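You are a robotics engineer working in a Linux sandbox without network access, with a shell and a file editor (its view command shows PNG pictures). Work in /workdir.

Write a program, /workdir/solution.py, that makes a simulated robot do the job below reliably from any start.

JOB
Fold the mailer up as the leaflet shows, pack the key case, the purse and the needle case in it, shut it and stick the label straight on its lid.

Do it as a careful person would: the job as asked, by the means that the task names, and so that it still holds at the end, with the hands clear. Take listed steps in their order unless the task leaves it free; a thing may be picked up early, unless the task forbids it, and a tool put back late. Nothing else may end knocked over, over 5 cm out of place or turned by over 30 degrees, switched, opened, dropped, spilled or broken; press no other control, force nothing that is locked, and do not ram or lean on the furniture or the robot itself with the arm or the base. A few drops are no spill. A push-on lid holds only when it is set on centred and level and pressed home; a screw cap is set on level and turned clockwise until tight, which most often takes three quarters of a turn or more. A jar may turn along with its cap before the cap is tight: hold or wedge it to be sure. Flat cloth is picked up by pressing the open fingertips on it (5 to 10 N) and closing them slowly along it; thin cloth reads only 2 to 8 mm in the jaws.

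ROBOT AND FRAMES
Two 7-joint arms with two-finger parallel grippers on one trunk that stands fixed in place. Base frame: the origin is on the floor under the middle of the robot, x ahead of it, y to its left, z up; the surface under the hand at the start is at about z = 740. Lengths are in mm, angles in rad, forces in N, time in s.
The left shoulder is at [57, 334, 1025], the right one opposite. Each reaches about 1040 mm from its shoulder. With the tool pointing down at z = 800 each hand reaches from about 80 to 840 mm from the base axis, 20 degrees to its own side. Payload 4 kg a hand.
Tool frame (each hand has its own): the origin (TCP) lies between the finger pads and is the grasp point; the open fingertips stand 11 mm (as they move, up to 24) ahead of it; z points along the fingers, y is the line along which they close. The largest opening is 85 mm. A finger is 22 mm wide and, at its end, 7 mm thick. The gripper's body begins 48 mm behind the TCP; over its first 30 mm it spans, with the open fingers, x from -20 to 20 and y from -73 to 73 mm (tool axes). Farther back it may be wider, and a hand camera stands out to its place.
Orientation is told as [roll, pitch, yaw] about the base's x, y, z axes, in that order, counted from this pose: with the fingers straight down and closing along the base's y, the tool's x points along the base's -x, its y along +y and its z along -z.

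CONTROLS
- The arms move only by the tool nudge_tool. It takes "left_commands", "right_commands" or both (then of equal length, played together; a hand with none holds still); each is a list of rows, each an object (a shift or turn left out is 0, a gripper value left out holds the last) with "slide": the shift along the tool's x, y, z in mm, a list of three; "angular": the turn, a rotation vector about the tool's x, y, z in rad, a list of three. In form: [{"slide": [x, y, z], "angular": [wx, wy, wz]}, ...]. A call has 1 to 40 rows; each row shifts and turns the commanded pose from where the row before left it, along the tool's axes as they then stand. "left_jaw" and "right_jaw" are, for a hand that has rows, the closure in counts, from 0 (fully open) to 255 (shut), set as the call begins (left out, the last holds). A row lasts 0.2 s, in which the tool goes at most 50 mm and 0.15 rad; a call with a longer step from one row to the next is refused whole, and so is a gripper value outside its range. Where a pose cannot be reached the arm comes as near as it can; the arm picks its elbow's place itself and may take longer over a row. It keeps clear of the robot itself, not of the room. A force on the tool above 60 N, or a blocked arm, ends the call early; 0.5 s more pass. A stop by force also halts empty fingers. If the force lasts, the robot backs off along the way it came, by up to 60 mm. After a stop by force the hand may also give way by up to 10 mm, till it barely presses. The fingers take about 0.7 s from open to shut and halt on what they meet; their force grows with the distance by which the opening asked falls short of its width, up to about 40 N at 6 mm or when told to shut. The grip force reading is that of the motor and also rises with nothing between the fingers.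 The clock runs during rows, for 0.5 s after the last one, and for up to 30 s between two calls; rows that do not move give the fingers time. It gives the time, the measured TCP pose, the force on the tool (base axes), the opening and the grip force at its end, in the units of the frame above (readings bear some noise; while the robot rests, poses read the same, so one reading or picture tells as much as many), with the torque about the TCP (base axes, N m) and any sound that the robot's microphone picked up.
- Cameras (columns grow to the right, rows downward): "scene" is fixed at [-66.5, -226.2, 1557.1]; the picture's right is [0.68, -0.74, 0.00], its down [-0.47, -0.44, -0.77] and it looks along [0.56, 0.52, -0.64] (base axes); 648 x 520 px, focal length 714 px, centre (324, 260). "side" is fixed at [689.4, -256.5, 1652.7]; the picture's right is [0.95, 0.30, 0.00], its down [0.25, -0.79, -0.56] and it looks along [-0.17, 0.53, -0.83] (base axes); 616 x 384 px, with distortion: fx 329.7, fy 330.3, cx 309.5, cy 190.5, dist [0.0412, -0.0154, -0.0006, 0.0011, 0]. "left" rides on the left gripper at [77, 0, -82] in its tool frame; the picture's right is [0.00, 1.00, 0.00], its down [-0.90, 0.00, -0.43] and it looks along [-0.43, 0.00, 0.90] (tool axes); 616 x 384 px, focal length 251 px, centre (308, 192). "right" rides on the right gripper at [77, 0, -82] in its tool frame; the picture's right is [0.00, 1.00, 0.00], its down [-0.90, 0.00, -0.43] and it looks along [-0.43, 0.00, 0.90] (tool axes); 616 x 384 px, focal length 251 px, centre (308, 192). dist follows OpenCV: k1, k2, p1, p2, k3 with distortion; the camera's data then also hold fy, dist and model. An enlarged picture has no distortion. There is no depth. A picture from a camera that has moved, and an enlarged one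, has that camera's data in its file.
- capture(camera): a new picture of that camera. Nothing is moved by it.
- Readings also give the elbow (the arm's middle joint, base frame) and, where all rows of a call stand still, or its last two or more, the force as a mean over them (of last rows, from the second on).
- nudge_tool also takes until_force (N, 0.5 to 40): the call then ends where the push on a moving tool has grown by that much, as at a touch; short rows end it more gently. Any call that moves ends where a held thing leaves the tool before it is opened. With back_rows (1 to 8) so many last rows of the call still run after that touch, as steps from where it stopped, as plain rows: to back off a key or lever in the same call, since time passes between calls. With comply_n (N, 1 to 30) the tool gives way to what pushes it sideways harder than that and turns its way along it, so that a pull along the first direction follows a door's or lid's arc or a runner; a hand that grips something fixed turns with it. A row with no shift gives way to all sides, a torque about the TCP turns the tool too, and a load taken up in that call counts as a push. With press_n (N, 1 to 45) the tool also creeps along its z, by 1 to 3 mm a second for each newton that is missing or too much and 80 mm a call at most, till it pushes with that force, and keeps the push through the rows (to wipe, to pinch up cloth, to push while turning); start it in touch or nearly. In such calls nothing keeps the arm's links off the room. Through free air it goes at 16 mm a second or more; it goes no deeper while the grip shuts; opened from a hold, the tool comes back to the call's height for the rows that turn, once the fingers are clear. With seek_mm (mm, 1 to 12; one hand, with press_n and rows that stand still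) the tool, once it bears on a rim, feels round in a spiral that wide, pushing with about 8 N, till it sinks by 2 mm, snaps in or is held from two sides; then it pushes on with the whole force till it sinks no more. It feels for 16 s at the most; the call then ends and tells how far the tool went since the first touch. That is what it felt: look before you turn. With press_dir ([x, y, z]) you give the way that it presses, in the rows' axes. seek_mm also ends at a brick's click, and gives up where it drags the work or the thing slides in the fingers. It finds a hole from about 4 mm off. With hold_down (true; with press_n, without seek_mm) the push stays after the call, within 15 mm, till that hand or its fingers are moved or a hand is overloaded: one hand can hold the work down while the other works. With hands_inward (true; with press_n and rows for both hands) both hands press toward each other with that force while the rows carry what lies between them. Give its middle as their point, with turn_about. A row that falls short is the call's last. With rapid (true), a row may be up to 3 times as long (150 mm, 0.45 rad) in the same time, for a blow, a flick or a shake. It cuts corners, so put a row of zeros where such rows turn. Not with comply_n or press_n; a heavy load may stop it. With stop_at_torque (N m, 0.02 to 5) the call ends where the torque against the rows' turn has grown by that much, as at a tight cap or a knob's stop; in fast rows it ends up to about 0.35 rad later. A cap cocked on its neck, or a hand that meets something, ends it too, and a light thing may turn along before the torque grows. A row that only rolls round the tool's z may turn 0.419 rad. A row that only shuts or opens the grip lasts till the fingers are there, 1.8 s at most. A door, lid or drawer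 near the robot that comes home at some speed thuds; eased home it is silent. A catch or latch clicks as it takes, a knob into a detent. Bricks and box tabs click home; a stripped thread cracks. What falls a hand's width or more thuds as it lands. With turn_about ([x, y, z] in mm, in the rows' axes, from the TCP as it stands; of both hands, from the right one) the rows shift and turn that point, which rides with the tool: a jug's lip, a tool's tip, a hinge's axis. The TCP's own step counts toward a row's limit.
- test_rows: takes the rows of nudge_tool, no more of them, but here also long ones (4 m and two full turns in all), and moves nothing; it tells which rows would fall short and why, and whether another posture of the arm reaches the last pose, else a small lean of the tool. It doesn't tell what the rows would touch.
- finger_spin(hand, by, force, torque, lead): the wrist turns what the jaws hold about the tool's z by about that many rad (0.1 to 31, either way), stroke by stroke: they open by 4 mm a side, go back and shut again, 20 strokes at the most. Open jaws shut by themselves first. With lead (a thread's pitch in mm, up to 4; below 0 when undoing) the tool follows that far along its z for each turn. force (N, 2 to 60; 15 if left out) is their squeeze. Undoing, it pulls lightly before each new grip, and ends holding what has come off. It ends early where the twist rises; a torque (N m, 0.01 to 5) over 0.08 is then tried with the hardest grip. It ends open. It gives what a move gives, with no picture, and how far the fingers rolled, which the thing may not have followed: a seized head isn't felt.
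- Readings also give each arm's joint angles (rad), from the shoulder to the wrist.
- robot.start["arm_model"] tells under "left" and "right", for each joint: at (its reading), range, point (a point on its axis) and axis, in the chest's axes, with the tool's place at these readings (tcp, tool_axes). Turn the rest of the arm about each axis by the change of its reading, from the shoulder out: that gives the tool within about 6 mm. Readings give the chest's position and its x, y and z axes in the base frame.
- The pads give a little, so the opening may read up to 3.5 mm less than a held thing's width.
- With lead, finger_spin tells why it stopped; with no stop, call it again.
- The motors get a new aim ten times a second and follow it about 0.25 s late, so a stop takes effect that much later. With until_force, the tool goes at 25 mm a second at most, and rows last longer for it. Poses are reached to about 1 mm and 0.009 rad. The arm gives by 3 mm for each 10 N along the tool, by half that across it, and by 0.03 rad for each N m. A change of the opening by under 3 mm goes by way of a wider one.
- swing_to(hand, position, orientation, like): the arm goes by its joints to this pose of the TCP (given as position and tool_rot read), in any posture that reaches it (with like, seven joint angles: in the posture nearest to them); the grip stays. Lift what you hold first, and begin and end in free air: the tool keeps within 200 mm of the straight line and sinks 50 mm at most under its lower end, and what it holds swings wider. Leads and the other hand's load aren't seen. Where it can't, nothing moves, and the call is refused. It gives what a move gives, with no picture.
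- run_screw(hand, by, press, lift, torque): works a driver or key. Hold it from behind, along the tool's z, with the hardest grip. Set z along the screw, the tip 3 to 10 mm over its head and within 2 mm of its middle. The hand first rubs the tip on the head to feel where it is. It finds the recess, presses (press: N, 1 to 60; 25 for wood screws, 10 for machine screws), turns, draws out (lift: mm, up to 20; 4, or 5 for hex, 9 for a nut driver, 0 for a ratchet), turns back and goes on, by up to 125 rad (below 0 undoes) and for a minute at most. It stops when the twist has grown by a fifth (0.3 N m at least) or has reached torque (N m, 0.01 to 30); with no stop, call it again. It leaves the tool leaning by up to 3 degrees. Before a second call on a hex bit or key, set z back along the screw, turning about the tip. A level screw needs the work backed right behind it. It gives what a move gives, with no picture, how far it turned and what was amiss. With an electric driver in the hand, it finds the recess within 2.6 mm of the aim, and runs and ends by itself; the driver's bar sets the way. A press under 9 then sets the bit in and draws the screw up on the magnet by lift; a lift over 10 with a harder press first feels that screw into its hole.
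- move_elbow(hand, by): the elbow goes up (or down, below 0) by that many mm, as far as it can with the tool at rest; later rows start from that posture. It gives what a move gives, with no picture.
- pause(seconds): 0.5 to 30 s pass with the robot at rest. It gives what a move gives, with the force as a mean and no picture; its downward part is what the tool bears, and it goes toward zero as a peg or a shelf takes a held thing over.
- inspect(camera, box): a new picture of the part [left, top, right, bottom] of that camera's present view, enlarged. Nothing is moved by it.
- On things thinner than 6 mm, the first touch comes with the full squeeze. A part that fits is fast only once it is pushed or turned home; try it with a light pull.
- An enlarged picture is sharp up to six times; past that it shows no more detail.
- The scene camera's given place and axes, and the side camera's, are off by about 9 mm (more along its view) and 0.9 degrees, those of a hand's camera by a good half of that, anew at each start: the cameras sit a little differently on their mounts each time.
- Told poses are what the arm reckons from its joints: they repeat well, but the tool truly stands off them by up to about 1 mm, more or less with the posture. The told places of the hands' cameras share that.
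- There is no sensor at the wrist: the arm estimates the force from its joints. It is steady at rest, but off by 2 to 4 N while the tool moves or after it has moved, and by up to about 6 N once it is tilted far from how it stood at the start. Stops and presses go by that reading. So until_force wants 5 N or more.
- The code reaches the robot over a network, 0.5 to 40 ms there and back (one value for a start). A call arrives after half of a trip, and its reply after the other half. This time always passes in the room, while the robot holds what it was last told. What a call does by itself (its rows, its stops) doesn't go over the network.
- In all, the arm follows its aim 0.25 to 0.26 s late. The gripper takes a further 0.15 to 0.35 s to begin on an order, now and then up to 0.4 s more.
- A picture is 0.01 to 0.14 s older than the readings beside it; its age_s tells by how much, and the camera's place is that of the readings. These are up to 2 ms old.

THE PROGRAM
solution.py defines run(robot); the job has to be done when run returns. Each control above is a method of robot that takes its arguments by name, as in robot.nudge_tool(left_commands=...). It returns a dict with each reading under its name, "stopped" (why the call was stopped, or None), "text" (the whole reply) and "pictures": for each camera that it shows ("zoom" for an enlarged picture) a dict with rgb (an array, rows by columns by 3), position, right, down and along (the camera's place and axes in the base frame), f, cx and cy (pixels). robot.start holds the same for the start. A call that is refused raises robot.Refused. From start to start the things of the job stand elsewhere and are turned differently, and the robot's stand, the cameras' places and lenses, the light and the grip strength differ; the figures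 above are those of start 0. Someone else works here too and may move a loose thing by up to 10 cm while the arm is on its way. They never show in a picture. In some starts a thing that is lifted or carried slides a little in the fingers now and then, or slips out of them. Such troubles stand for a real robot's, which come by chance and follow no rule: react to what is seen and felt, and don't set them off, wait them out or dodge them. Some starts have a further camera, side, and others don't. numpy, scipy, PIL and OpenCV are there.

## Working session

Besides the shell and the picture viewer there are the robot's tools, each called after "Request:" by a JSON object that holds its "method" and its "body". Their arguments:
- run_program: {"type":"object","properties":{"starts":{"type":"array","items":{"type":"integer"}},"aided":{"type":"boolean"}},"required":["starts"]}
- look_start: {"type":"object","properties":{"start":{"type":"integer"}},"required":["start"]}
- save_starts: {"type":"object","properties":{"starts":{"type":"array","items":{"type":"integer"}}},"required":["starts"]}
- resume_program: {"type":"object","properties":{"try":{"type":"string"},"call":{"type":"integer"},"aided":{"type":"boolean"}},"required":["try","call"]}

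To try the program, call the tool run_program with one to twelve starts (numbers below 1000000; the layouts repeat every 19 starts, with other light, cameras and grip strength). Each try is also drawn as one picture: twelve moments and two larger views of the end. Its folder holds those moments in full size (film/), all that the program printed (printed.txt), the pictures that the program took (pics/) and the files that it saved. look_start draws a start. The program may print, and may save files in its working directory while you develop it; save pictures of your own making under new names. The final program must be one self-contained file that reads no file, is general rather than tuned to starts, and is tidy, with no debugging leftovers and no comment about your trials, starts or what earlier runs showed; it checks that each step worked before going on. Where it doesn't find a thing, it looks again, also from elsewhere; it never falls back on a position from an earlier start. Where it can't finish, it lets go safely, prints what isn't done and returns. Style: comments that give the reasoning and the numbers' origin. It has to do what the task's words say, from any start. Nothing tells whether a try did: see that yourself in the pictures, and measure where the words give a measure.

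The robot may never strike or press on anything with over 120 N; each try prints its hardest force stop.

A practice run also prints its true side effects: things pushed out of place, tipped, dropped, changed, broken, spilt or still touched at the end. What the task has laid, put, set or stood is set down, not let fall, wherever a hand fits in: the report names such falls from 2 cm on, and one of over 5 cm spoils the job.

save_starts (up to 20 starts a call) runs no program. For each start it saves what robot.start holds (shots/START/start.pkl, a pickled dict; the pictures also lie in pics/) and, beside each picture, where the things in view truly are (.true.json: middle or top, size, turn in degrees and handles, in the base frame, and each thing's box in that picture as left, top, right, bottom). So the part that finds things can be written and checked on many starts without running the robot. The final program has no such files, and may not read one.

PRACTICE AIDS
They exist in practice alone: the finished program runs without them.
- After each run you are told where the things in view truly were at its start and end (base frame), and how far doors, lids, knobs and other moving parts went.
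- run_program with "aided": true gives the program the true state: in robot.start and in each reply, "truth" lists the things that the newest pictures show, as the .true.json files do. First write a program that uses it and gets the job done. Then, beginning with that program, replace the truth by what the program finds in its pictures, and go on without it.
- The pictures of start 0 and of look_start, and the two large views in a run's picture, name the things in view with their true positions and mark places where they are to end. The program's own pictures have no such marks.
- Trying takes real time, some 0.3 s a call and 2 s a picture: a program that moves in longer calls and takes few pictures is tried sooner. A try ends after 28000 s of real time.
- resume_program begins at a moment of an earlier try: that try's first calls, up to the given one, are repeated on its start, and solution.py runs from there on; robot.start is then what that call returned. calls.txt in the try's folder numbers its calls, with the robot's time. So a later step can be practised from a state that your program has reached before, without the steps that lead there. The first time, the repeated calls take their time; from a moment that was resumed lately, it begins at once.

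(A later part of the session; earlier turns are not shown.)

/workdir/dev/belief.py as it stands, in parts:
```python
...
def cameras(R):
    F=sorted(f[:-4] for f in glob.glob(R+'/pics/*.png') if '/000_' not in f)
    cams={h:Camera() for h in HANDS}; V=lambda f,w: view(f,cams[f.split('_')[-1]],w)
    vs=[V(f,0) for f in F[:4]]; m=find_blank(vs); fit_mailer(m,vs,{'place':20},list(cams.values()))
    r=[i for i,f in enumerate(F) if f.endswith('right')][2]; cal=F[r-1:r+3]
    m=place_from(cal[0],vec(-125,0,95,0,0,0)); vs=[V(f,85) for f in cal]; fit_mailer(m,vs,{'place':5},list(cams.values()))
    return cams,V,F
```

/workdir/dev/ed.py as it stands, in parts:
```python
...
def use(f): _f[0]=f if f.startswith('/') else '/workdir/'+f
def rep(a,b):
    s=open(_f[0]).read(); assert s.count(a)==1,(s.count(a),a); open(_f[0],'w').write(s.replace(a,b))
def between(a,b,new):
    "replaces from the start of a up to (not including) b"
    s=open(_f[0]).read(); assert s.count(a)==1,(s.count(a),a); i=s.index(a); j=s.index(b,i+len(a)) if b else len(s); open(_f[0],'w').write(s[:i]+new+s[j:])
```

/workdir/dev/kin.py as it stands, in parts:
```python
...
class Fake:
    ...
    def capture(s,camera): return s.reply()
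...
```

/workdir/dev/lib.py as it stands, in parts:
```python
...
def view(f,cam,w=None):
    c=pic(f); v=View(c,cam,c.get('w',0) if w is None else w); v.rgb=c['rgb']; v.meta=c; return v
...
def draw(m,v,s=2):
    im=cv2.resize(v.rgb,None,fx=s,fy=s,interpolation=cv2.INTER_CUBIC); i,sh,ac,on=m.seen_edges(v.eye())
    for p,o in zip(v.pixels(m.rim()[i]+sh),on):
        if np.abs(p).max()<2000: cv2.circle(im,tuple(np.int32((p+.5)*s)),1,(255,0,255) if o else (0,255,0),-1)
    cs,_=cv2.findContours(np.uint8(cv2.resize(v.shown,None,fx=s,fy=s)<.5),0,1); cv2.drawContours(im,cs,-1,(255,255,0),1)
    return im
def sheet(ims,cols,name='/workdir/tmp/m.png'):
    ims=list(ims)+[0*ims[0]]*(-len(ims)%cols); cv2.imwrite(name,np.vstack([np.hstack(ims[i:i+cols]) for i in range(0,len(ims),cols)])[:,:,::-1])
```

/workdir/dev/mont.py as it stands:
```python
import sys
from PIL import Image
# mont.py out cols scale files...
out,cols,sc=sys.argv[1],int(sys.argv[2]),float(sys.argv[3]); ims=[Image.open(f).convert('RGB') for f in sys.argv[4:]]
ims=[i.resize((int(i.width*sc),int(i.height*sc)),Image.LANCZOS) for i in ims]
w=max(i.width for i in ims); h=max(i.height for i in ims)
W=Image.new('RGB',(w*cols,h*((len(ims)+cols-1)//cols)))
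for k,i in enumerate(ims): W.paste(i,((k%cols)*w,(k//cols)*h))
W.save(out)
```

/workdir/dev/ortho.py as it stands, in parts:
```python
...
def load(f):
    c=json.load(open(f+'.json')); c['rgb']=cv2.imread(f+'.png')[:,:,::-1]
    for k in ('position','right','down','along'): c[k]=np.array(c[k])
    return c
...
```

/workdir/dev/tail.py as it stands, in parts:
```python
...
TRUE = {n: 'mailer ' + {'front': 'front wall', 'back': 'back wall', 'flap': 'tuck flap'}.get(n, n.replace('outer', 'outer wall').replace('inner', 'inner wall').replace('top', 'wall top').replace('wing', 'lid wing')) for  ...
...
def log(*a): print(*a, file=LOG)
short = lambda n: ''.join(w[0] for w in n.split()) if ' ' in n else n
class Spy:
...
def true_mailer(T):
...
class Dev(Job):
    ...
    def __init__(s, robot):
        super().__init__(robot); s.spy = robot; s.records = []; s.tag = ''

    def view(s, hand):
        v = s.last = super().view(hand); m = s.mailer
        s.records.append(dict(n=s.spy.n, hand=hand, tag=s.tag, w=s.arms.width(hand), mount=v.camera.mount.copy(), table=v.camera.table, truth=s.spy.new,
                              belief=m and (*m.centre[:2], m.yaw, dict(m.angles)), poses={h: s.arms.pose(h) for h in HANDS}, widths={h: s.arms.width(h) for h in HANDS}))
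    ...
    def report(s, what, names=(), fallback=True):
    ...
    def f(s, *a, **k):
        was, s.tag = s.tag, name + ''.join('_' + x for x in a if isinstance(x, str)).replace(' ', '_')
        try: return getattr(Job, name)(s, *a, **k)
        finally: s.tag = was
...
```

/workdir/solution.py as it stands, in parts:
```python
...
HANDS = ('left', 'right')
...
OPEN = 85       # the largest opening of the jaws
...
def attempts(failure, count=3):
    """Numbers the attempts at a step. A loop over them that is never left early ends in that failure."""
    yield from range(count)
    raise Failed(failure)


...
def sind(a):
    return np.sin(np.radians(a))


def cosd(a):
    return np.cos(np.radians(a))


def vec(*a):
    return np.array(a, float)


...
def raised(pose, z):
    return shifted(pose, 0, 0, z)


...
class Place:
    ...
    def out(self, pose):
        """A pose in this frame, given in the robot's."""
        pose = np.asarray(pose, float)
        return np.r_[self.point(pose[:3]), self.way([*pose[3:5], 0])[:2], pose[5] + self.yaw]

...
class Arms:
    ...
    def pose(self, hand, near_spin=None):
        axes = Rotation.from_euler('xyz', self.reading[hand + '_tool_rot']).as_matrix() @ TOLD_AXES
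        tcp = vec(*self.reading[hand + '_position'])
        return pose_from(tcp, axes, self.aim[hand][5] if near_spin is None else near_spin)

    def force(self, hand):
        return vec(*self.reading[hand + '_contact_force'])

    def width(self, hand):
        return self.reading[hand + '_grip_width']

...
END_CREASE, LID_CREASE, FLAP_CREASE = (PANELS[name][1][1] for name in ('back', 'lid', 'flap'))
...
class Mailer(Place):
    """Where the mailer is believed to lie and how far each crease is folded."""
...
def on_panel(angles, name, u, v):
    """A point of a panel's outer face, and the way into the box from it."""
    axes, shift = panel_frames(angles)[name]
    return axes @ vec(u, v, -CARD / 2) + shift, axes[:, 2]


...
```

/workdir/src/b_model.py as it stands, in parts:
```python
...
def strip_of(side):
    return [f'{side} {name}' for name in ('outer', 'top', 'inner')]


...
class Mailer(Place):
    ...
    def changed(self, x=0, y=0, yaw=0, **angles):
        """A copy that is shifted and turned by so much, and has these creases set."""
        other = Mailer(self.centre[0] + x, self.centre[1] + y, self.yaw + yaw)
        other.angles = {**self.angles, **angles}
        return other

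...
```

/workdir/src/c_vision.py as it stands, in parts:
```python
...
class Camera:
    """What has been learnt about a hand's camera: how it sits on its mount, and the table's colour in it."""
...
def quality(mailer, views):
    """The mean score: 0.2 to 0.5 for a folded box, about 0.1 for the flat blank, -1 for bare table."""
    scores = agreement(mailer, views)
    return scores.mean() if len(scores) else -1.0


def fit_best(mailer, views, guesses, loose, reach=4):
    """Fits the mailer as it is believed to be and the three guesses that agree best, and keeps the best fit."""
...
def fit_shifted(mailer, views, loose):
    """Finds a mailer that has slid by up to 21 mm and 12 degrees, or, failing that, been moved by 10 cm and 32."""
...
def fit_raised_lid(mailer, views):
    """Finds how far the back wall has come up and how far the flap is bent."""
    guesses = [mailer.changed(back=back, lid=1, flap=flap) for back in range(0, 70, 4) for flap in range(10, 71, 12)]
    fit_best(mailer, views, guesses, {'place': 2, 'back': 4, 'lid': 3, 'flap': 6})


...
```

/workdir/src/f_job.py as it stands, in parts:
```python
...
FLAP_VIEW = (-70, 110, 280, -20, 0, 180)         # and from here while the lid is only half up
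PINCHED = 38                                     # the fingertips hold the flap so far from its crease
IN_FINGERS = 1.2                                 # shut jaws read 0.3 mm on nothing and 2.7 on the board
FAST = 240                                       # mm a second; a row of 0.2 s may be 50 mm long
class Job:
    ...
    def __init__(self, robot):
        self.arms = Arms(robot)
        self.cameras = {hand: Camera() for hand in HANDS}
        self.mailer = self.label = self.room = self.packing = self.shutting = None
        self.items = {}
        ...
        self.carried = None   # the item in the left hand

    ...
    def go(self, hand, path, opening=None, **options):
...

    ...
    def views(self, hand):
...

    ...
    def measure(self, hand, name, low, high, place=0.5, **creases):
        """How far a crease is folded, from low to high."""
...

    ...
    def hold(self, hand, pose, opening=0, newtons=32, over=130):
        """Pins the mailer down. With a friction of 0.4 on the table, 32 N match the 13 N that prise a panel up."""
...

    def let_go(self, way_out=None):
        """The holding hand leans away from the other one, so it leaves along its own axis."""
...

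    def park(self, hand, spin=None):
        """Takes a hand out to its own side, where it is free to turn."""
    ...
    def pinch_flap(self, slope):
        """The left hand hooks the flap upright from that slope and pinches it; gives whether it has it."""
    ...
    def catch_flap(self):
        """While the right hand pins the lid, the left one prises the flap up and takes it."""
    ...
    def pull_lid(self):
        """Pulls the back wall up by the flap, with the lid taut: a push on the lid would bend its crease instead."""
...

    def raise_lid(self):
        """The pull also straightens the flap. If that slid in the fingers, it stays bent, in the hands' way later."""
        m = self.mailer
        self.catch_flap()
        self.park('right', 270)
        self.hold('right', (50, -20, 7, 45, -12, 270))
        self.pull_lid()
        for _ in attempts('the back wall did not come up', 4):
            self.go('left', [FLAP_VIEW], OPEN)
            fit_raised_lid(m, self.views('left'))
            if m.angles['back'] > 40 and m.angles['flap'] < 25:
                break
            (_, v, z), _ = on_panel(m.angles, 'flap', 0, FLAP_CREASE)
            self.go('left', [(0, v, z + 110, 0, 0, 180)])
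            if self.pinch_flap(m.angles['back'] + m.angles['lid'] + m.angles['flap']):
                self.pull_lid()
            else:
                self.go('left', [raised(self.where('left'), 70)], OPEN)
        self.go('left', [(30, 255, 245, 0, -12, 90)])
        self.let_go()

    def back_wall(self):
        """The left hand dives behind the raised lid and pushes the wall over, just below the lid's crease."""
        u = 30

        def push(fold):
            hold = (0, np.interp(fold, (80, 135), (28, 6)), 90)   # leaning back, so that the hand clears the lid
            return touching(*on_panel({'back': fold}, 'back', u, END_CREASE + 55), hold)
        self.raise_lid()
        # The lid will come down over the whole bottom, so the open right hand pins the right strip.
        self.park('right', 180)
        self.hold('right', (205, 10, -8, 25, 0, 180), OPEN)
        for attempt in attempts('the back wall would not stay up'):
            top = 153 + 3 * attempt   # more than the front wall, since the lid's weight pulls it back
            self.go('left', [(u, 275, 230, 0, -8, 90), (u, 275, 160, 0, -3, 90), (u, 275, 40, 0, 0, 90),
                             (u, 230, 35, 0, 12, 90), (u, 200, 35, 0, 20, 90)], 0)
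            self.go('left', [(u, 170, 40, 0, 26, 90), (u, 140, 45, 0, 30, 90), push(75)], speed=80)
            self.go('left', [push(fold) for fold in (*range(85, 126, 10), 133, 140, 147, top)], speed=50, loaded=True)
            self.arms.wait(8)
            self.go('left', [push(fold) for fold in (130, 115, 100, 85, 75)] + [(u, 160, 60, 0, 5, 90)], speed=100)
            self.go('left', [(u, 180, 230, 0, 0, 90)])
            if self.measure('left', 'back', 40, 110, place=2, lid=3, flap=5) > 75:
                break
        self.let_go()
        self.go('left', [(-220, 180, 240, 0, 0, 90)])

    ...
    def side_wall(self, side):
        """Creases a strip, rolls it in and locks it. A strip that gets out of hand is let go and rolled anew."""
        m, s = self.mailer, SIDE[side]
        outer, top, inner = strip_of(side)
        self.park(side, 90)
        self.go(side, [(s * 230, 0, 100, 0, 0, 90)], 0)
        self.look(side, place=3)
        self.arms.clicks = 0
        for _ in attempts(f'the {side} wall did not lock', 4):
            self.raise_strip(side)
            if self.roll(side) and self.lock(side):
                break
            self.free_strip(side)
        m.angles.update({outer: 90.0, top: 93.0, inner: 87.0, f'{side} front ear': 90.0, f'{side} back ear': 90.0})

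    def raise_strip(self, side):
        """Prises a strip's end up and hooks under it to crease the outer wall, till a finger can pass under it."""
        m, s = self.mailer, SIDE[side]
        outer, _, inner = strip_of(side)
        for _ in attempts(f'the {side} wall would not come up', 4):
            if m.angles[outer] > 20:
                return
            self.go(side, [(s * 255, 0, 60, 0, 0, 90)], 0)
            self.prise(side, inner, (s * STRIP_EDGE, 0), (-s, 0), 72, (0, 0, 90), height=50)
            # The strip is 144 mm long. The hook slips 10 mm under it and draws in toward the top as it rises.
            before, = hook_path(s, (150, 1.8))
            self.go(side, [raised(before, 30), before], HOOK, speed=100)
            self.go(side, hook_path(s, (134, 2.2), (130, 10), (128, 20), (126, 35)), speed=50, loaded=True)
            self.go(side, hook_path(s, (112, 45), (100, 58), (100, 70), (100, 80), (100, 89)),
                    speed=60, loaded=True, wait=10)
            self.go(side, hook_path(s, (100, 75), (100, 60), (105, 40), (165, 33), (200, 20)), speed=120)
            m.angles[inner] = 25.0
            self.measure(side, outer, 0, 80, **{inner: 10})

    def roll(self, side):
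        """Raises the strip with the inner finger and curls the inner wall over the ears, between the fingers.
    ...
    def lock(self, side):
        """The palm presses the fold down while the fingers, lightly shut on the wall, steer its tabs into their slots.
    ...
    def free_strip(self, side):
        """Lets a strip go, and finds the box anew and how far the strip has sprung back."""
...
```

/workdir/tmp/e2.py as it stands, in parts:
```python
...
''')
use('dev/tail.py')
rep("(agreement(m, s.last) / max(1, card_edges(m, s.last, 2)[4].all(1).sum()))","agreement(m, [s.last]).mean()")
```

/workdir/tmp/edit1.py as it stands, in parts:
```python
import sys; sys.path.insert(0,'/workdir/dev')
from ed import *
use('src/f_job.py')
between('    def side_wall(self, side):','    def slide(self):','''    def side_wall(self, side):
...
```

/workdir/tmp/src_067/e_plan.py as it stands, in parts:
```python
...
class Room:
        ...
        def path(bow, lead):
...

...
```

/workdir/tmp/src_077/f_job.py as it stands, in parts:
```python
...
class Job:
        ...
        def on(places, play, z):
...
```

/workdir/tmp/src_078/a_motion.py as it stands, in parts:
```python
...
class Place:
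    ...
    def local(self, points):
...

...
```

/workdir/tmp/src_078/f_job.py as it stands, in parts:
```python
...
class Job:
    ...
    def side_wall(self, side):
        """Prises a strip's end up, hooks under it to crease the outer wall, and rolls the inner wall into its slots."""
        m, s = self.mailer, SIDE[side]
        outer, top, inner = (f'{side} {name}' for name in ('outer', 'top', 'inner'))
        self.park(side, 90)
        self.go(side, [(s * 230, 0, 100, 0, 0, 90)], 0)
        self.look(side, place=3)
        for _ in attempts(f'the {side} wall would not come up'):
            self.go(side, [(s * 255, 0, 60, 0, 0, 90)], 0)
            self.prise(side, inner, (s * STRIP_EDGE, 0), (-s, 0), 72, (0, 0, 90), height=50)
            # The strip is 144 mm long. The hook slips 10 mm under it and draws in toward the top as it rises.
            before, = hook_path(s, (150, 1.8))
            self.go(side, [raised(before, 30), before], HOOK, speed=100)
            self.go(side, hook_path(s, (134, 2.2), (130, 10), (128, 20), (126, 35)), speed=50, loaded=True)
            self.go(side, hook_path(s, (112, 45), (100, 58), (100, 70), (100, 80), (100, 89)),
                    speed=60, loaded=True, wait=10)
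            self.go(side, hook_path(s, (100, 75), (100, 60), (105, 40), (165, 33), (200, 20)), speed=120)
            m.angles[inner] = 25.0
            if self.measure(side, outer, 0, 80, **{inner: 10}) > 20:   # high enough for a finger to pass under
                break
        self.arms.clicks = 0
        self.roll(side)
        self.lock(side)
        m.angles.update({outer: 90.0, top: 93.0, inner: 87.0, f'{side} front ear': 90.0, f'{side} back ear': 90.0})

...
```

```bash
cd /workdir && cat > tmp/edit2.py <<'EOF'
import sys; sys.path.insert(0,'/workdir/dev')
from ed import *
use('src/f_job.py')
rep('''            self.raise_strip(side)
            if self.roll''','''            if m.angles[outer] <= STRIP_UP:
                self.raise_strip(side)
            if self.roll''')
rep('''        """Prises a strip's end up and hooks under it to crease the outer wall, till a finger can pass under it."""''',
    '''        """Prises a strip's end up and hooks under it to crease the outer wall."""''')
rep('''would not come up', 4):
            if m.angles[outer] > 20:
                return
            self.go(side, [(s * 255''','''would not come up'):
            self.go(side, [(s * 255''')
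rep('''            self.measure(side, outer, 0, 80, **{inner: 10})
''','''            if self.measure(side, outer, 0, 80, **{inner: 10}) > STRIP_UP:
                return
''')
rep('''IN_FINGERS = 1.2 ''','''STRIP_UP = 20                                    # a finger passes under a strip that is raised so far
IN_FINGERS = 1.2 ''')
between('    def raise_lid(self):','    def back_wall(self):','''    def retake_flap(self):
        """Takes the flap of the half raised lid from above, where it was seen; gives whether the hand has it."""
        angles = self.mailer.angles
        (_, v, z), _ = on_panel(angles, 'flap', 0, FLAP_CREASE)
        above = (0, v, z + 110, 0, 0, 180)
        self.go('left', [above])
        if self.pinch_flap(angles['back'] + angles['lid'] + angles['flap']):
            return True
        self.go('left', [above], OPEN)
        return False

    def raise_lid(self):
        """The pull also straightens the flap. One that slid in the fingers stays bent, in the hands' way later on."""
        m = self.mailer
        self.catch_flap()
        self.park('right', 270)
        self.hold('right', (50, -20, 7, 45, -12, 270))
        for attempt in attempts('the back wall did not come up', 4):
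            if attempt == 0 or self.retake_flap():
                self.pull_lid()
            self.go('left', [FLAP_VIEW])
            fit_raised_lid(m, self.views('left'))
            if m.angles['back'] > 40 and m.angles['flap'] < 25:   # a good pull leaves 55 and 10
                break
        self.go('left', [(30, 255, 245, 0, -12, 90)])
        self.let_go()

''')
use('dev/tail.py')
rep('''        super().__init__(robot); s.spy = robot; s.records = []; s.tag = \'\'
''','''        super().__init__(robot); s.spy = robot; s.records = []; s.tag = \'\'
        def logged(m, v, f=fit_raised_lid):
            f(m, v); s.report(('raised',), ['back', 'lid', 'flap'])
        globals()['fit_raised_lid'] = logged
''')
EOF
python tmp/edit2.py
python - <<'EOF'
import pickle,base64
B={k:pickle.load(open('/workdir/tmp/b_%d.pkl'%k,'rb')) for k in (103,)}
B[106]=pickle.load(open('/workdir/tmp/b106.pkl','rb'))
print(B[103]['c'],B[103]['yaw'])
open('/workdir/tmp/extra.py','w').write('''
B = pickle.loads(base64.b64decode(%r))
def probe(job, what):
    spy = job.spy; T = {}
    for c in ('scene', 'right', 'left'):
        spy.capture(camera=c); T.update(spy.new)
    t = true_mailer(T); a = job.arms
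    log(what, 't%%.1f' %% spy.t, t and (t.centre[:2], '%%.1f' %% t.yaw), 'tilt', T.get('mailer', {}).get('tilt'), {short(n): round(T[k]['now']) for n, k in TRUE.items() if k in T and abs(T[k]['now']) > 1}, 'w', a.width('left'), a.width('right'))
def p103(job):
    a = job.arms; m = job.mailer
    m.angles.update({'front': 85, 'left front ear': -13, 'right front ear': -13, 'flap': 12})
    a.aim = {'left': a.pose('left', 90), 'right': a.pose('right', 180)}; job.holder = 'right', 0, 32
    def pull(fold): return vec(0, END_CREASE + 189 * cosd(fold), PINCHED + 189 * sind(fold), 0, -max(0, fold - 90) / 2, 180)
    a.aim['left'] = m.out(pull(116))
    job.go('left', [pull(fold) for fold in (108, 100, 90, 80, 72)], speed=120, loaded=True)
    job.go('left', [pull(72)], OPEN, wait=3)
    job.go('left', [raised(pull(72), 40)])
    for k in range(2):
        job.go('left', [FLAP_VIEW]); fit_raised_lid(m, job.views('left'))
        got = job.retake_flap(); probe(job, 'retaken %%s' %% got); log('F', a.force('left'))
        job.pull_lid(); probe(job, 'pulled')
    job.go('left', [FLAP_VIEW]); fit_raised_lid(m, job.views('left'))
def p106(job):
    a = job.arms; m = job.mailer; m.angles = B[106]['angles']; side = 'right'
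    a.aim = {'left': a.pose('left', 90), 'right': a.pose('right', 0)}; job.holder = 'left', 0, 32
    probe(job, 'start')
    for k in range(3):
        job.free_strip(side); probe(job, 'freed')
        ok = job.roll(side); probe(job, 'rolled %%s' %% ok)
        if k == 2: log('lock', job.lock(side)); probe(job, 'locked')
def run(robot):
    spy = Spy(robot); job = Dev(spy); n = 106 if robot.start['left_grip_width'] < 1 else 103
    job.mailer = Mailer(*B[n]['c'][:2], B[n]['yaw'])
    for h in HANDS: job.cameras[h].mount, job.cameras[h].table = B[n]['cams'][h]
    try: (p103 if n == 103 else p106)(job)
    except Exception: log(traceback.format_exc())
    finally: pickle.dump(job.records, open('records.pkl', 'wb')); pickle.dump(spy.trace, open('trace.pkl', 'wb'))
'''%base64.b64encode(pickle.dumps(B)).decode())
EOF
cat src/*.py dev/tail.py tmp/extra.py > solution.py; python -m py_compile solution.py
```

```text
[465.28132484 312.18876002 740.        ] -101.06000000000377
```

Request:
{"method": "resume_program", "body": {"try": "078_start103", "call": 143, "aided": true}}

```text
start 103: the program ran to its end; ended at 307 s after 42 calls; force stops 0; side effects: or box is still touched; picture: runs/084_start103/film.png
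truly, at the start (base frame, mm): mailer middle [372.0, 331.0, 741.0], turned -105.0 degrees; key case middle [326.0, 596.0, 748.0], turned -96.0 degrees; mailer inside top [375.0, 330.0, 743.0], turned -105.0 degrees; purse middle [603.0, 492.0, 749.0], turned -64.0 degrees; needle case middle [460.0, 751.0, 748.0], turned -81.0 degrees; label middle [668.0, 40.0, 815.0], turned -59.0 degrees; mailer left inner wall middle [424.0, 532.0, 741.0], turned to 0.0 degrees (shut 90.0, open 0.0); mailer left wall top middle [415.0, 496.0, 741.0], turned to 0.0 degrees (shut 90.0, open 0.0); mailer left back ear middle [494.0, 425.0, 741.0], turned to 0.0 degrees (shut 90.0, open 0.0); mailer right back ear middle [432.0, 188.0, 741.0], turned to 0.0 degrees (shut 90.0, open 0.0); mailer right lid wing middle [528.0, 173.0, 741.0], turned to 0.0 degrees (shut 90.0, open 0.0); mailer left outer wall middle [405.0, 459.0, 741.0], turned to 0.0 degrees (shut 90.0, open 0.0); mailer right inner wall middle [319.0, 129.0, 741.0], turned to 0.0 degrees (shut 90.0, open 0.0); mailer left lid wing middle [585.0, 391.0, 741.0], turned to 0.0 degrees (shut 90.0, open 0.0); mailer right wall top middle [328.0, 165.0, 741.0], turned to 0.0 degrees (shut 90.0, open 0.0); leather gusset middle [543.0, -153.0, 805.0], turned -90.0 degrees
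truly, at the end (base frame, mm): mailer middle [464.0, 314.0, 741.0], turned -102.0 degrees; key case middle [380.0, 666.0, 748.0], turned 90.0 degrees; mailer inside top [467.0, 313.0, 743.0], turned -102.0 degrees; purse middle [605.0, 621.0, 749.0], turned 89.0 degrees; needle case middle [460.0, 751.0, 748.0], turned -81.0 degrees; label middle [668.0, 40.0, 815.0], turned -59.0 degrees; mailer right outer wall middle [437.0, 183.0, 742.0], turned to 0.8 degrees (shut 90.0, open 0.0); mailer right front ear middle [372.0, 208.0, 774.0], turned to -6.6 degrees (shut 90.0, open 0.0); mailer front wall middle [400.0, 327.0, 776.0], turned to 84.1 degrees (shut 90.0, open 0.0); mailer right wall top middle [429.0, 146.0, 742.0], turned to -0.0 degrees (shut 90.0, open 0.0); mailer right back ear middle [516.0, 178.0, 770.0], turned to 0.1 degrees (shut 90.0, open 0.0); mailer back wall middle [542.0, 298.0, 771.0], turned to 57.8 degrees (shut 90.0, open 0.0); mailer right inner wall middle [422.0, 110.0, 743.0], turned to -0.0 degrees (shut 90.0, open 0.0); mailer tuck flap middle [631.0, 279.0, 931.0], turned to 10.7 degrees (shut 90.0, open 0.0); mailer right lid wing middle [568.0, 177.0, 852.0], turned to 0.5 degrees (shut 90.0, open 0.0); mailer lid middle [590.0, 288.0, 851.0], turned to 0.9 degrees (shut 90.0, open 0.0)
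truly, parts that move: mailer left inner wall turns from 90 (shut) to 0 (open) degrees: 0 at the start, 0 to 0 on the way, 0 at the end; mailer left wall top turns from 90 (shut) to 0 (open) degrees: 0 at the start, 0 to 0 on the way, 0 at the end; mailer left back ear turns from 90 (shut) to 0 (open) degrees: 0 at the start, 0 to 0 on the way, 0 at the end; mailer right back ear turns from 90 (shut) to 0 (open) degrees: 0 at the start, 0 to 0.1 on the way, 0.1 at the end; mailer right lid wing turns from 90 (shut) to 0 (open) degrees: 0 at the start, 0 to 0.5 on the way, 0.5 at the end; mailer left outer wall turns from 90 (shut) to 0 (open) degrees: 0 at the start, 0 to 0 on the way, 0 at the end; mailer right inner wall turns from 90 (shut) to 0 (open) degrees: 0 at the start, 0 to 0 on the way, -0 at the end; mailer left lid wing turns from 90 (shut) to 0 (open) degrees: 0 at the start, 0 to 0.4 on the way, 0.4 at the end
```

Request:
{"method": "resume_program", "body": {"try": "078_start106", "call": 273, "aided": true}}

```text
start 106: the program ran to its end; ended at 601 s after 78 calls; force stops 0; side effects: or box is still touched; picture: runs/085_start106/film.png
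truly, at the start (base frame, mm): mailer middle [419.0, 266.0, 741.0], turned -86.0 degrees; key case middle [367.0, 606.0, 748.0], turned -110.0 degrees; mailer inside top [423.0, 267.0, 743.0], turned -86.0 degrees; purse middle [513.0, 533.0, 749.0], turned 77.0 degrees; needle case middle [553.0, 711.0, 748.0], turned -39.0 degrees; label middle [641.0, -2.0, 815.0], turned -107.0 degrees; mailer right inner wall middle [433.0, 59.0, 741.0], turned to 0.0 degrees (shut 90.0, open 0.0); mailer right wall top middle [430.0, 96.0, 741.0], turned to 0.0 degrees (shut 90.0, open 0.0); mailer right front ear middle [333.0, 138.0, 741.0], turned to -0.0 degrees (shut 90.0, open 0.0); mailer right outer wall middle [428.0, 134.0, 741.0], turned to 0.0 degrees (shut 90.0, open 0.0); mailer left inner wall middle [406.0, 474.0, 741.0], turned to 0.0 degrees (shut 90.0, open 0.0); leather gusset middle [543.0, -153.0, 805.0], turned -90.0 degrees; mailer left wall top middle [409.0, 437.0, 741.0], turned to 0.0 degrees (shut 90.0, open 0.0); pocket wall middle [484.0, -205.0, 805.0], turned -90.0 degrees; mailer right back ear middle [522.0, 150.0, 741.0], turned to 0.0 degrees (shut 90.0, open 0.0); mailer left outer wall middle [411.0, 399.0, 741.0], turned to 0.0 degrees (shut 90.0, open 0.0)
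truly, at the end (base frame, mm): mailer middle [469.0, 332.0, 741.0], turned -95.0 degrees; key case middle [380.0, 663.0, 748.0], turned 90.0 degrees; mailer inside top [473.0, 332.0, 743.0], turned -95.0 degrees; purse middle [470.0, 634.0, 749.0], turned 90.0 degrees; needle case middle [553.0, 711.0, 748.0], turned -39.0 degrees; label middle [641.0, -2.0, 815.0], turned -107.0 degrees; mailer right wall top middle [462.0, 238.0, 811.0], turned to 87.7 degrees (shut 90.0, open 0.0); mailer left front ear middle [440.0, 432.0, 777.0], turned to 86.6 degrees (shut 90.0, open 0.0); mailer left back ear middle [514.0, 426.0, 777.0], turned to 86.8 degrees (shut 90.0, open 0.0); mailer front wall middle [405.0, 338.0, 776.0], turned to 84.5 degrees (shut 90.0, open 0.0); mailer back wall middle [534.0, 327.0, 776.0], turned to 84.8 degrees (shut 90.0, open 0.0); mailer right inner wall middle [462.0, 241.0, 777.0], turned to 91.7 degrees (shut 90.0, open 0.0); mailer right outer wall middle [461.0, 234.0, 776.0], turned to 89.6 degrees (shut 90.0, open 0.0); mailer right front ear middle [425.0, 241.0, 777.0], turned to 89.5 degrees (shut 90.0, open 0.0); mailer right lid wing middle [533.0, 214.0, 870.0], turned to 0.3 degrees (shut 90.0, open 0.0); mailer left outer wall middle [480.0, 465.0, 742.0], turned to 0.2 degrees (shut 90.0, open 0.0)
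truly, parts that move: mailer right inner wall turns from 90 (shut) to 0 (open) degrees: 0 at the start, 0 to 134.3 on the way, 91.7 at the end; mailer right wall top turns from 90 (shut) to 0 (open) degrees: 0 at the start, 0 to 90 on the way, 87.7 at the end; mailer right front ear turns from 90 (shut) to 0 (open) degrees: -0 at the start, -0 to 100.8 on the way, 89.5 at the end; mailer right outer wall turns from 90 (shut) to 0 (open) degrees: 0 at the start, 0 to 91.2 on the way, 89.6 at the end; mailer left inner wall turns from 90 (shut) to 0 (open) degrees: 0 at the start, 0 to 0 on the way, 0 at the end; mailer left wall top turns from 90 (shut) to 0 (open) degrees: 0 at the start, 0 to 0 on the way, 0 at the end; mailer right back ear turns from 90 (shut) to 0 (open) degrees: 0 at the start, 0 to 102.4 on the way, 91.1 at the end; mailer left outer wall turns from 90 (shut) to 0 (open) degrees: 0 at the start, 0 to 0.2 on the way, 0.2 at the end
```

```bash
cd /workdir && cat runs/084_start103/log.txt; echo; cat runs/085_start106/log.txt; ls runs/084_start103/pics runs/085_start106/pics | grep png | tr '\n' ' '
```

```text
#6 t256  raised at [462 311] -101 err [-0.9 -0.1] 0.1 back=42(43) lid=2(nan) flap=45(47) | lfe -13(-7) rfe -13(-7) q0.27 
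retaken True t263.4 (array([461.9, 311.8]), '-101.5') tilt 0 {'front': 84, 'back': 43, 'flap': 46, 'rfe': -7} w 2.8 0.0
F [-0.7  0.7  0.5]
pulled t280.5 (array([462.3, 312.1]), '-101.3') tilt 0 {'front': 84, 'back': 56, 'flap': 11, 'rfe': -7} w 85.2 0.0
#24 t283  raised at [462 312] -102 err [0.5 0.3] 0.3 back=55(56) lid=3(1) flap=6(11) | rfe -13(-7) q0.23 
retaken True t290.0 (array([462.7, 312.3]), '-101.6') tilt 0 {'front': 84, 'back': 57, 'lid': 2, 'flap': 30, 'rfe': -7} w 3.1 0.0
F [-2.   1.4  0.2]
pulled t305.3 (array([463.4, 313.6]), '-101.5') tilt 0 {'front': 84, 'back': 58, 'flap': 11, 'rfe': -7} w 85.2 0.0
#42 t308  raised at [464 314] -102 err [ 0.6 -0. ] 0.3 back=57(58) lid=3(1) flap=8(11) | rfe -13(-7) q0.23 

start t0.0 (array([467., 329.]), '-94.7') tilt 0 {'front': 84, 'back': 85, 'lfe': 87, 'lbe': 87, 'ro': 81, 'rt': 9, 'ri': 101, 'rfe': 88, 'rbe': 89} w 0.0 70.5
#8 t511  look at [467 329] -95 err [-3.3  0.8] -0.5 ro=47(nan) ri=70(61) | q0.33 <<< BAD
freed t511.1 (array([467.3, 329. ]), '-94.6') tilt 0 {'front': 84, 'back': 85, 'lfe': 87, 'lbe': 87, 'rt': 5, 'ri': 61} w 0.0 84.8
  #18 STOP stopped in row 4 (right hand): the held thing left the tool; the commanded pose is now the measured one
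rolled True t531.1 (array([467.2, 329. ]), '-94.7') tilt 0 {'front': 84, 'back': 85, 'lfe': 87, 'lbe': 87, 'ro': 90, 'rt': 55, 'ri': 124, 'rfe': 90, 'rbe': 90} w 0.0 9.6
#29 t539  look at [467 329] -95 err [0.7 0.9] 1.9 ro=53(nan) ri=65(76) | rt 0(25) q0.23 <<< BAD
freed t539.3 (array([467.4, 329. ]), '-94.8') tilt 0 {'front': 84, 'back': 85, 'lfe': 87, 'lbe': 87, 'rt': 25, 'ri': 76} w 0.0 84.4
  #41 STOP stopped in row 3 (right hand): the held thing left the tool; the commanded pose is now the measured one
  #42 STOP stopped in row 2 (right hand): the held thing left the tool; the commanded pose is now the measured one
rolled True t559.7 (array([467.8, 329. ]), '-94.7') tilt 0 {'front': 85, 'back': 85, 'lfe': 87, 'lbe': 87, 'ro': 90, 'rt': 55, 'ri': 122, 'rfe': 90, 'rbe': 90} w 0.0 12.7
#51 t567  look at [468 329] -95 err [-8.5  1.6] -0.2 ro=46(nan) ri=85(nan) | rt 0(28) q0.19 <<< BAD
freed t567.2 (array([467.7, 329. ]), '-94.8') tilt 0 {'front': 85, 'back': 85, 'lfe': 87, 'lbe': 87, 'rt': 28} w 0.0 85.2
  #60 STOP stopped in row 4 (right hand): the held thing left the tool; the commanded pose is now the measured one
rolled True t587.2 (array([468.2, 331. ]), '-94.7') tilt 0 {'front': 84, 'back': 85, 'lfe': 87, 'lbe': 87, 'ro': 90, 'rt': 46, 'ri': 122, 'rfe': 90, 'rbe': 90} w 0.0 17.2
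  #71 STOP stopped in row 8 (right hand): the held thing left the tool; the commanded pose is now the measured one
  #71 heard: click, click
lock True
locked t600.6 (array([469.2, 332.2]), '-94.5') tilt 0 {'front': 84, 'back': 85, 'lfe': 87, 'lbe': 87, 'ro': 90, 'rt': 88, 'ri': 92, 'rfe': 90} w 0.0 24.8
183_left.png 188_scene.png 189_right.png 190_left.png 197_scene.png 198_right.png 199_left.png 202_left.png 207_scene.png 208_right.png 209_left.png 216_scene.png 217_right.png 218_left.png 221_left.png 319_scene.png 320_right.png 321_left.png 326_right.png 327_scene.png 328_right.png 329_left.png 340_scene.png 341_right.png 342_left.png 347_right.png 348_scene.png 349_right.png 350_left.png 362_scene.png 363_right.png 364_left.png 369_right.png 370_scene.png 371_right.png 372_left.png 383_scene.png 384_right.png 385_left.png 394_scene.png 395_right.png 396_left.png 
```

```bash
cd /workdir && python dev/mont.py tmp/m.png 3 1 runs/085_start106/pics/{326_right,347_right,369_right,329_left,350_left,372_left}.png runs/084_start103/pics/{183,202,221}_left.png
```

```text
(no output)
```

View /workdir/tmp/m.png

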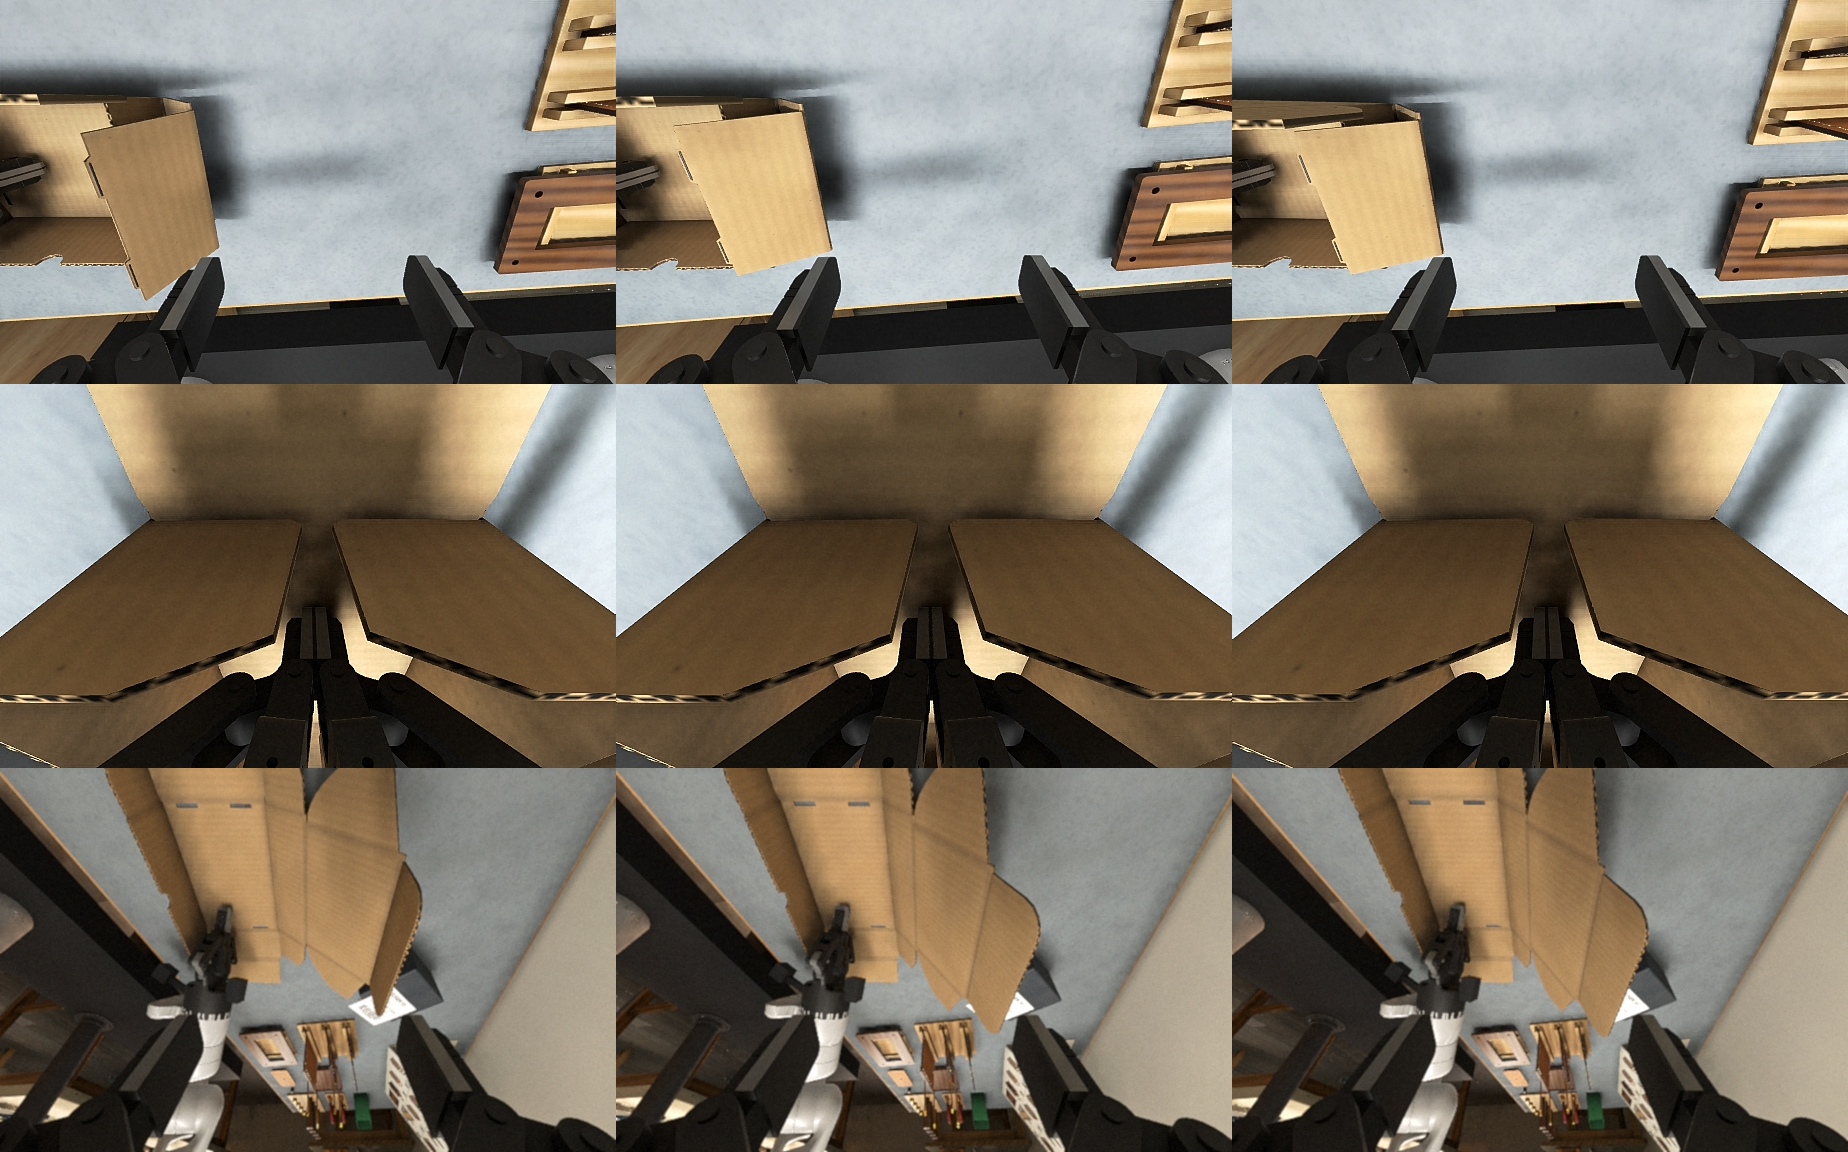

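```bash
cd /workdir && cat > tmp/t_strip.py <<'EOF'
import sys; sys.path.insert(0,'/workdir/dev')
from lib import *
import pickle
B=pickle.load(open('tmp/b106.pkl','rb')); cams={h:Camera() for h in HANDS}
for h in HANDS: cams[h].mount,cams[h].table=B['cams'][h]
R='runs/085_start106/pics/'; ims=[]
outer,top,inner=strip_of('right')
for (a,b),t in zip(((326,329),(347,350),(369,372)),((467.3,329,-94.6),(467.4,329,-94.8),(467.7,329,-94.8))):
    vs=[view(R+'%d_right'%a,cams['right'],85),view(R+'%d_left'%b,cams['left'],0)]
    T=Mailer(*t)
    for dx,dy,dyaw in ((0,0,0),(6,-8,3),(-3,12,-5),(10,5,5)):
        m=Mailer(t[0]+dx,t[1]+dy,t[2]+dyaw); m.angles=dict(B['angles']); m.angles.update({outer:48,top:15,inner:70})
        t0=time.time()
        loose={'place':3,outer:6,top:10,inner:10}
        fit_shifted(m,vs,loose)
        s=lambda: 'err %s %.1f o%.0f t%.0f i%.0f q%.2f'%(T.local(m.centre)[:2],m.yaw-T.yaw,*[m.angles[k] for k in (outer,top,inner)],quality(m,vs))
        r=s()
        fit_best(m,vs,[m.changed(**{outer:o,top:max(0,c-70)*0.7,inner:c-max(0,c-70)*0.7}) for o in range(24,91,6) for c in range(20,181,10)],loose)
        print(a,r,'|',s(),'%.1f s'%(time.time()-t0))
    ims+= [draw(m,v,1) for v in vs]
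sheet(ims,2)
EOF
OMP_NUM_THREADS=1 python tmp/t_strip.py
```

```text
326 err [1.2 0.3] -0.5 o49 t15 i70 q0.26 | err [1.5 0.4] -0.5 o51 t-1 i65 q0.33 6.6 s
326 err [1.7 0.3] -0.5 o50 t6 i63 q0.29 | err [2.  0.4] -0.4 o51 t1 i63 q0.31 6.4 s
326 err [1.9 0.2] -0.5 o50 t6 i63 q0.27 | err [2.3 0.5] -0.4 o51 t3 i61 q0.30 6.5 s
326 err [2.3 3.1] 0.8 o50 t7 i60 q0.24 | err [2.4 3. ] 0.8 o50 t7 i60 q0.24 6.6 s
347 err [1.3 1.2] -0.0 o52 t11 i62 q0.28 | err [1.5 1.1] -0.0 o51 t24 i79 q0.30 6.7 s
347 err [1.9 0.3] -0.4 o53 t7 i62 q0.20 | err [2.3 0.5] -0.3 o52 t23 i82 q0.25 6.8 s
347 err [1.3 2.3] -0.1 o53 t6 i63 q0.26 | err [1.5 1.6] 0.1 o51 t24 i79 q0.30 6.7 s
347 err [1.7 2.9] 0.8 o53 t8 i60 q0.23 | err [1.6 1.8] 0.3 o51 t24 i78 q0.29 6.8 s
369 err [1.4 1.3] -0.1 o53 t10 i60 q0.24 | err [1.4 1.3] -0.0 o52 t25 i80 q0.29 6.5 s
369 err [3.6 4.5] 1.4 o52 t22 i76 q0.20 | err [2.5 3.9] 1.2 o53 t23 i77 q0.26 6.8 s
369 err [1.7 1.2] -0.1 o53 t8 i59 q0.24 | err [1.4 1.3] -0.0 o52 t25 i79 q0.29 6.9 s
369 err [1.4 1.3] -0.0 o53 t10 i60 q0.24 | err [1.4 1.3] -0.0 o52 t25 i80 q0.29 6.9 s
```

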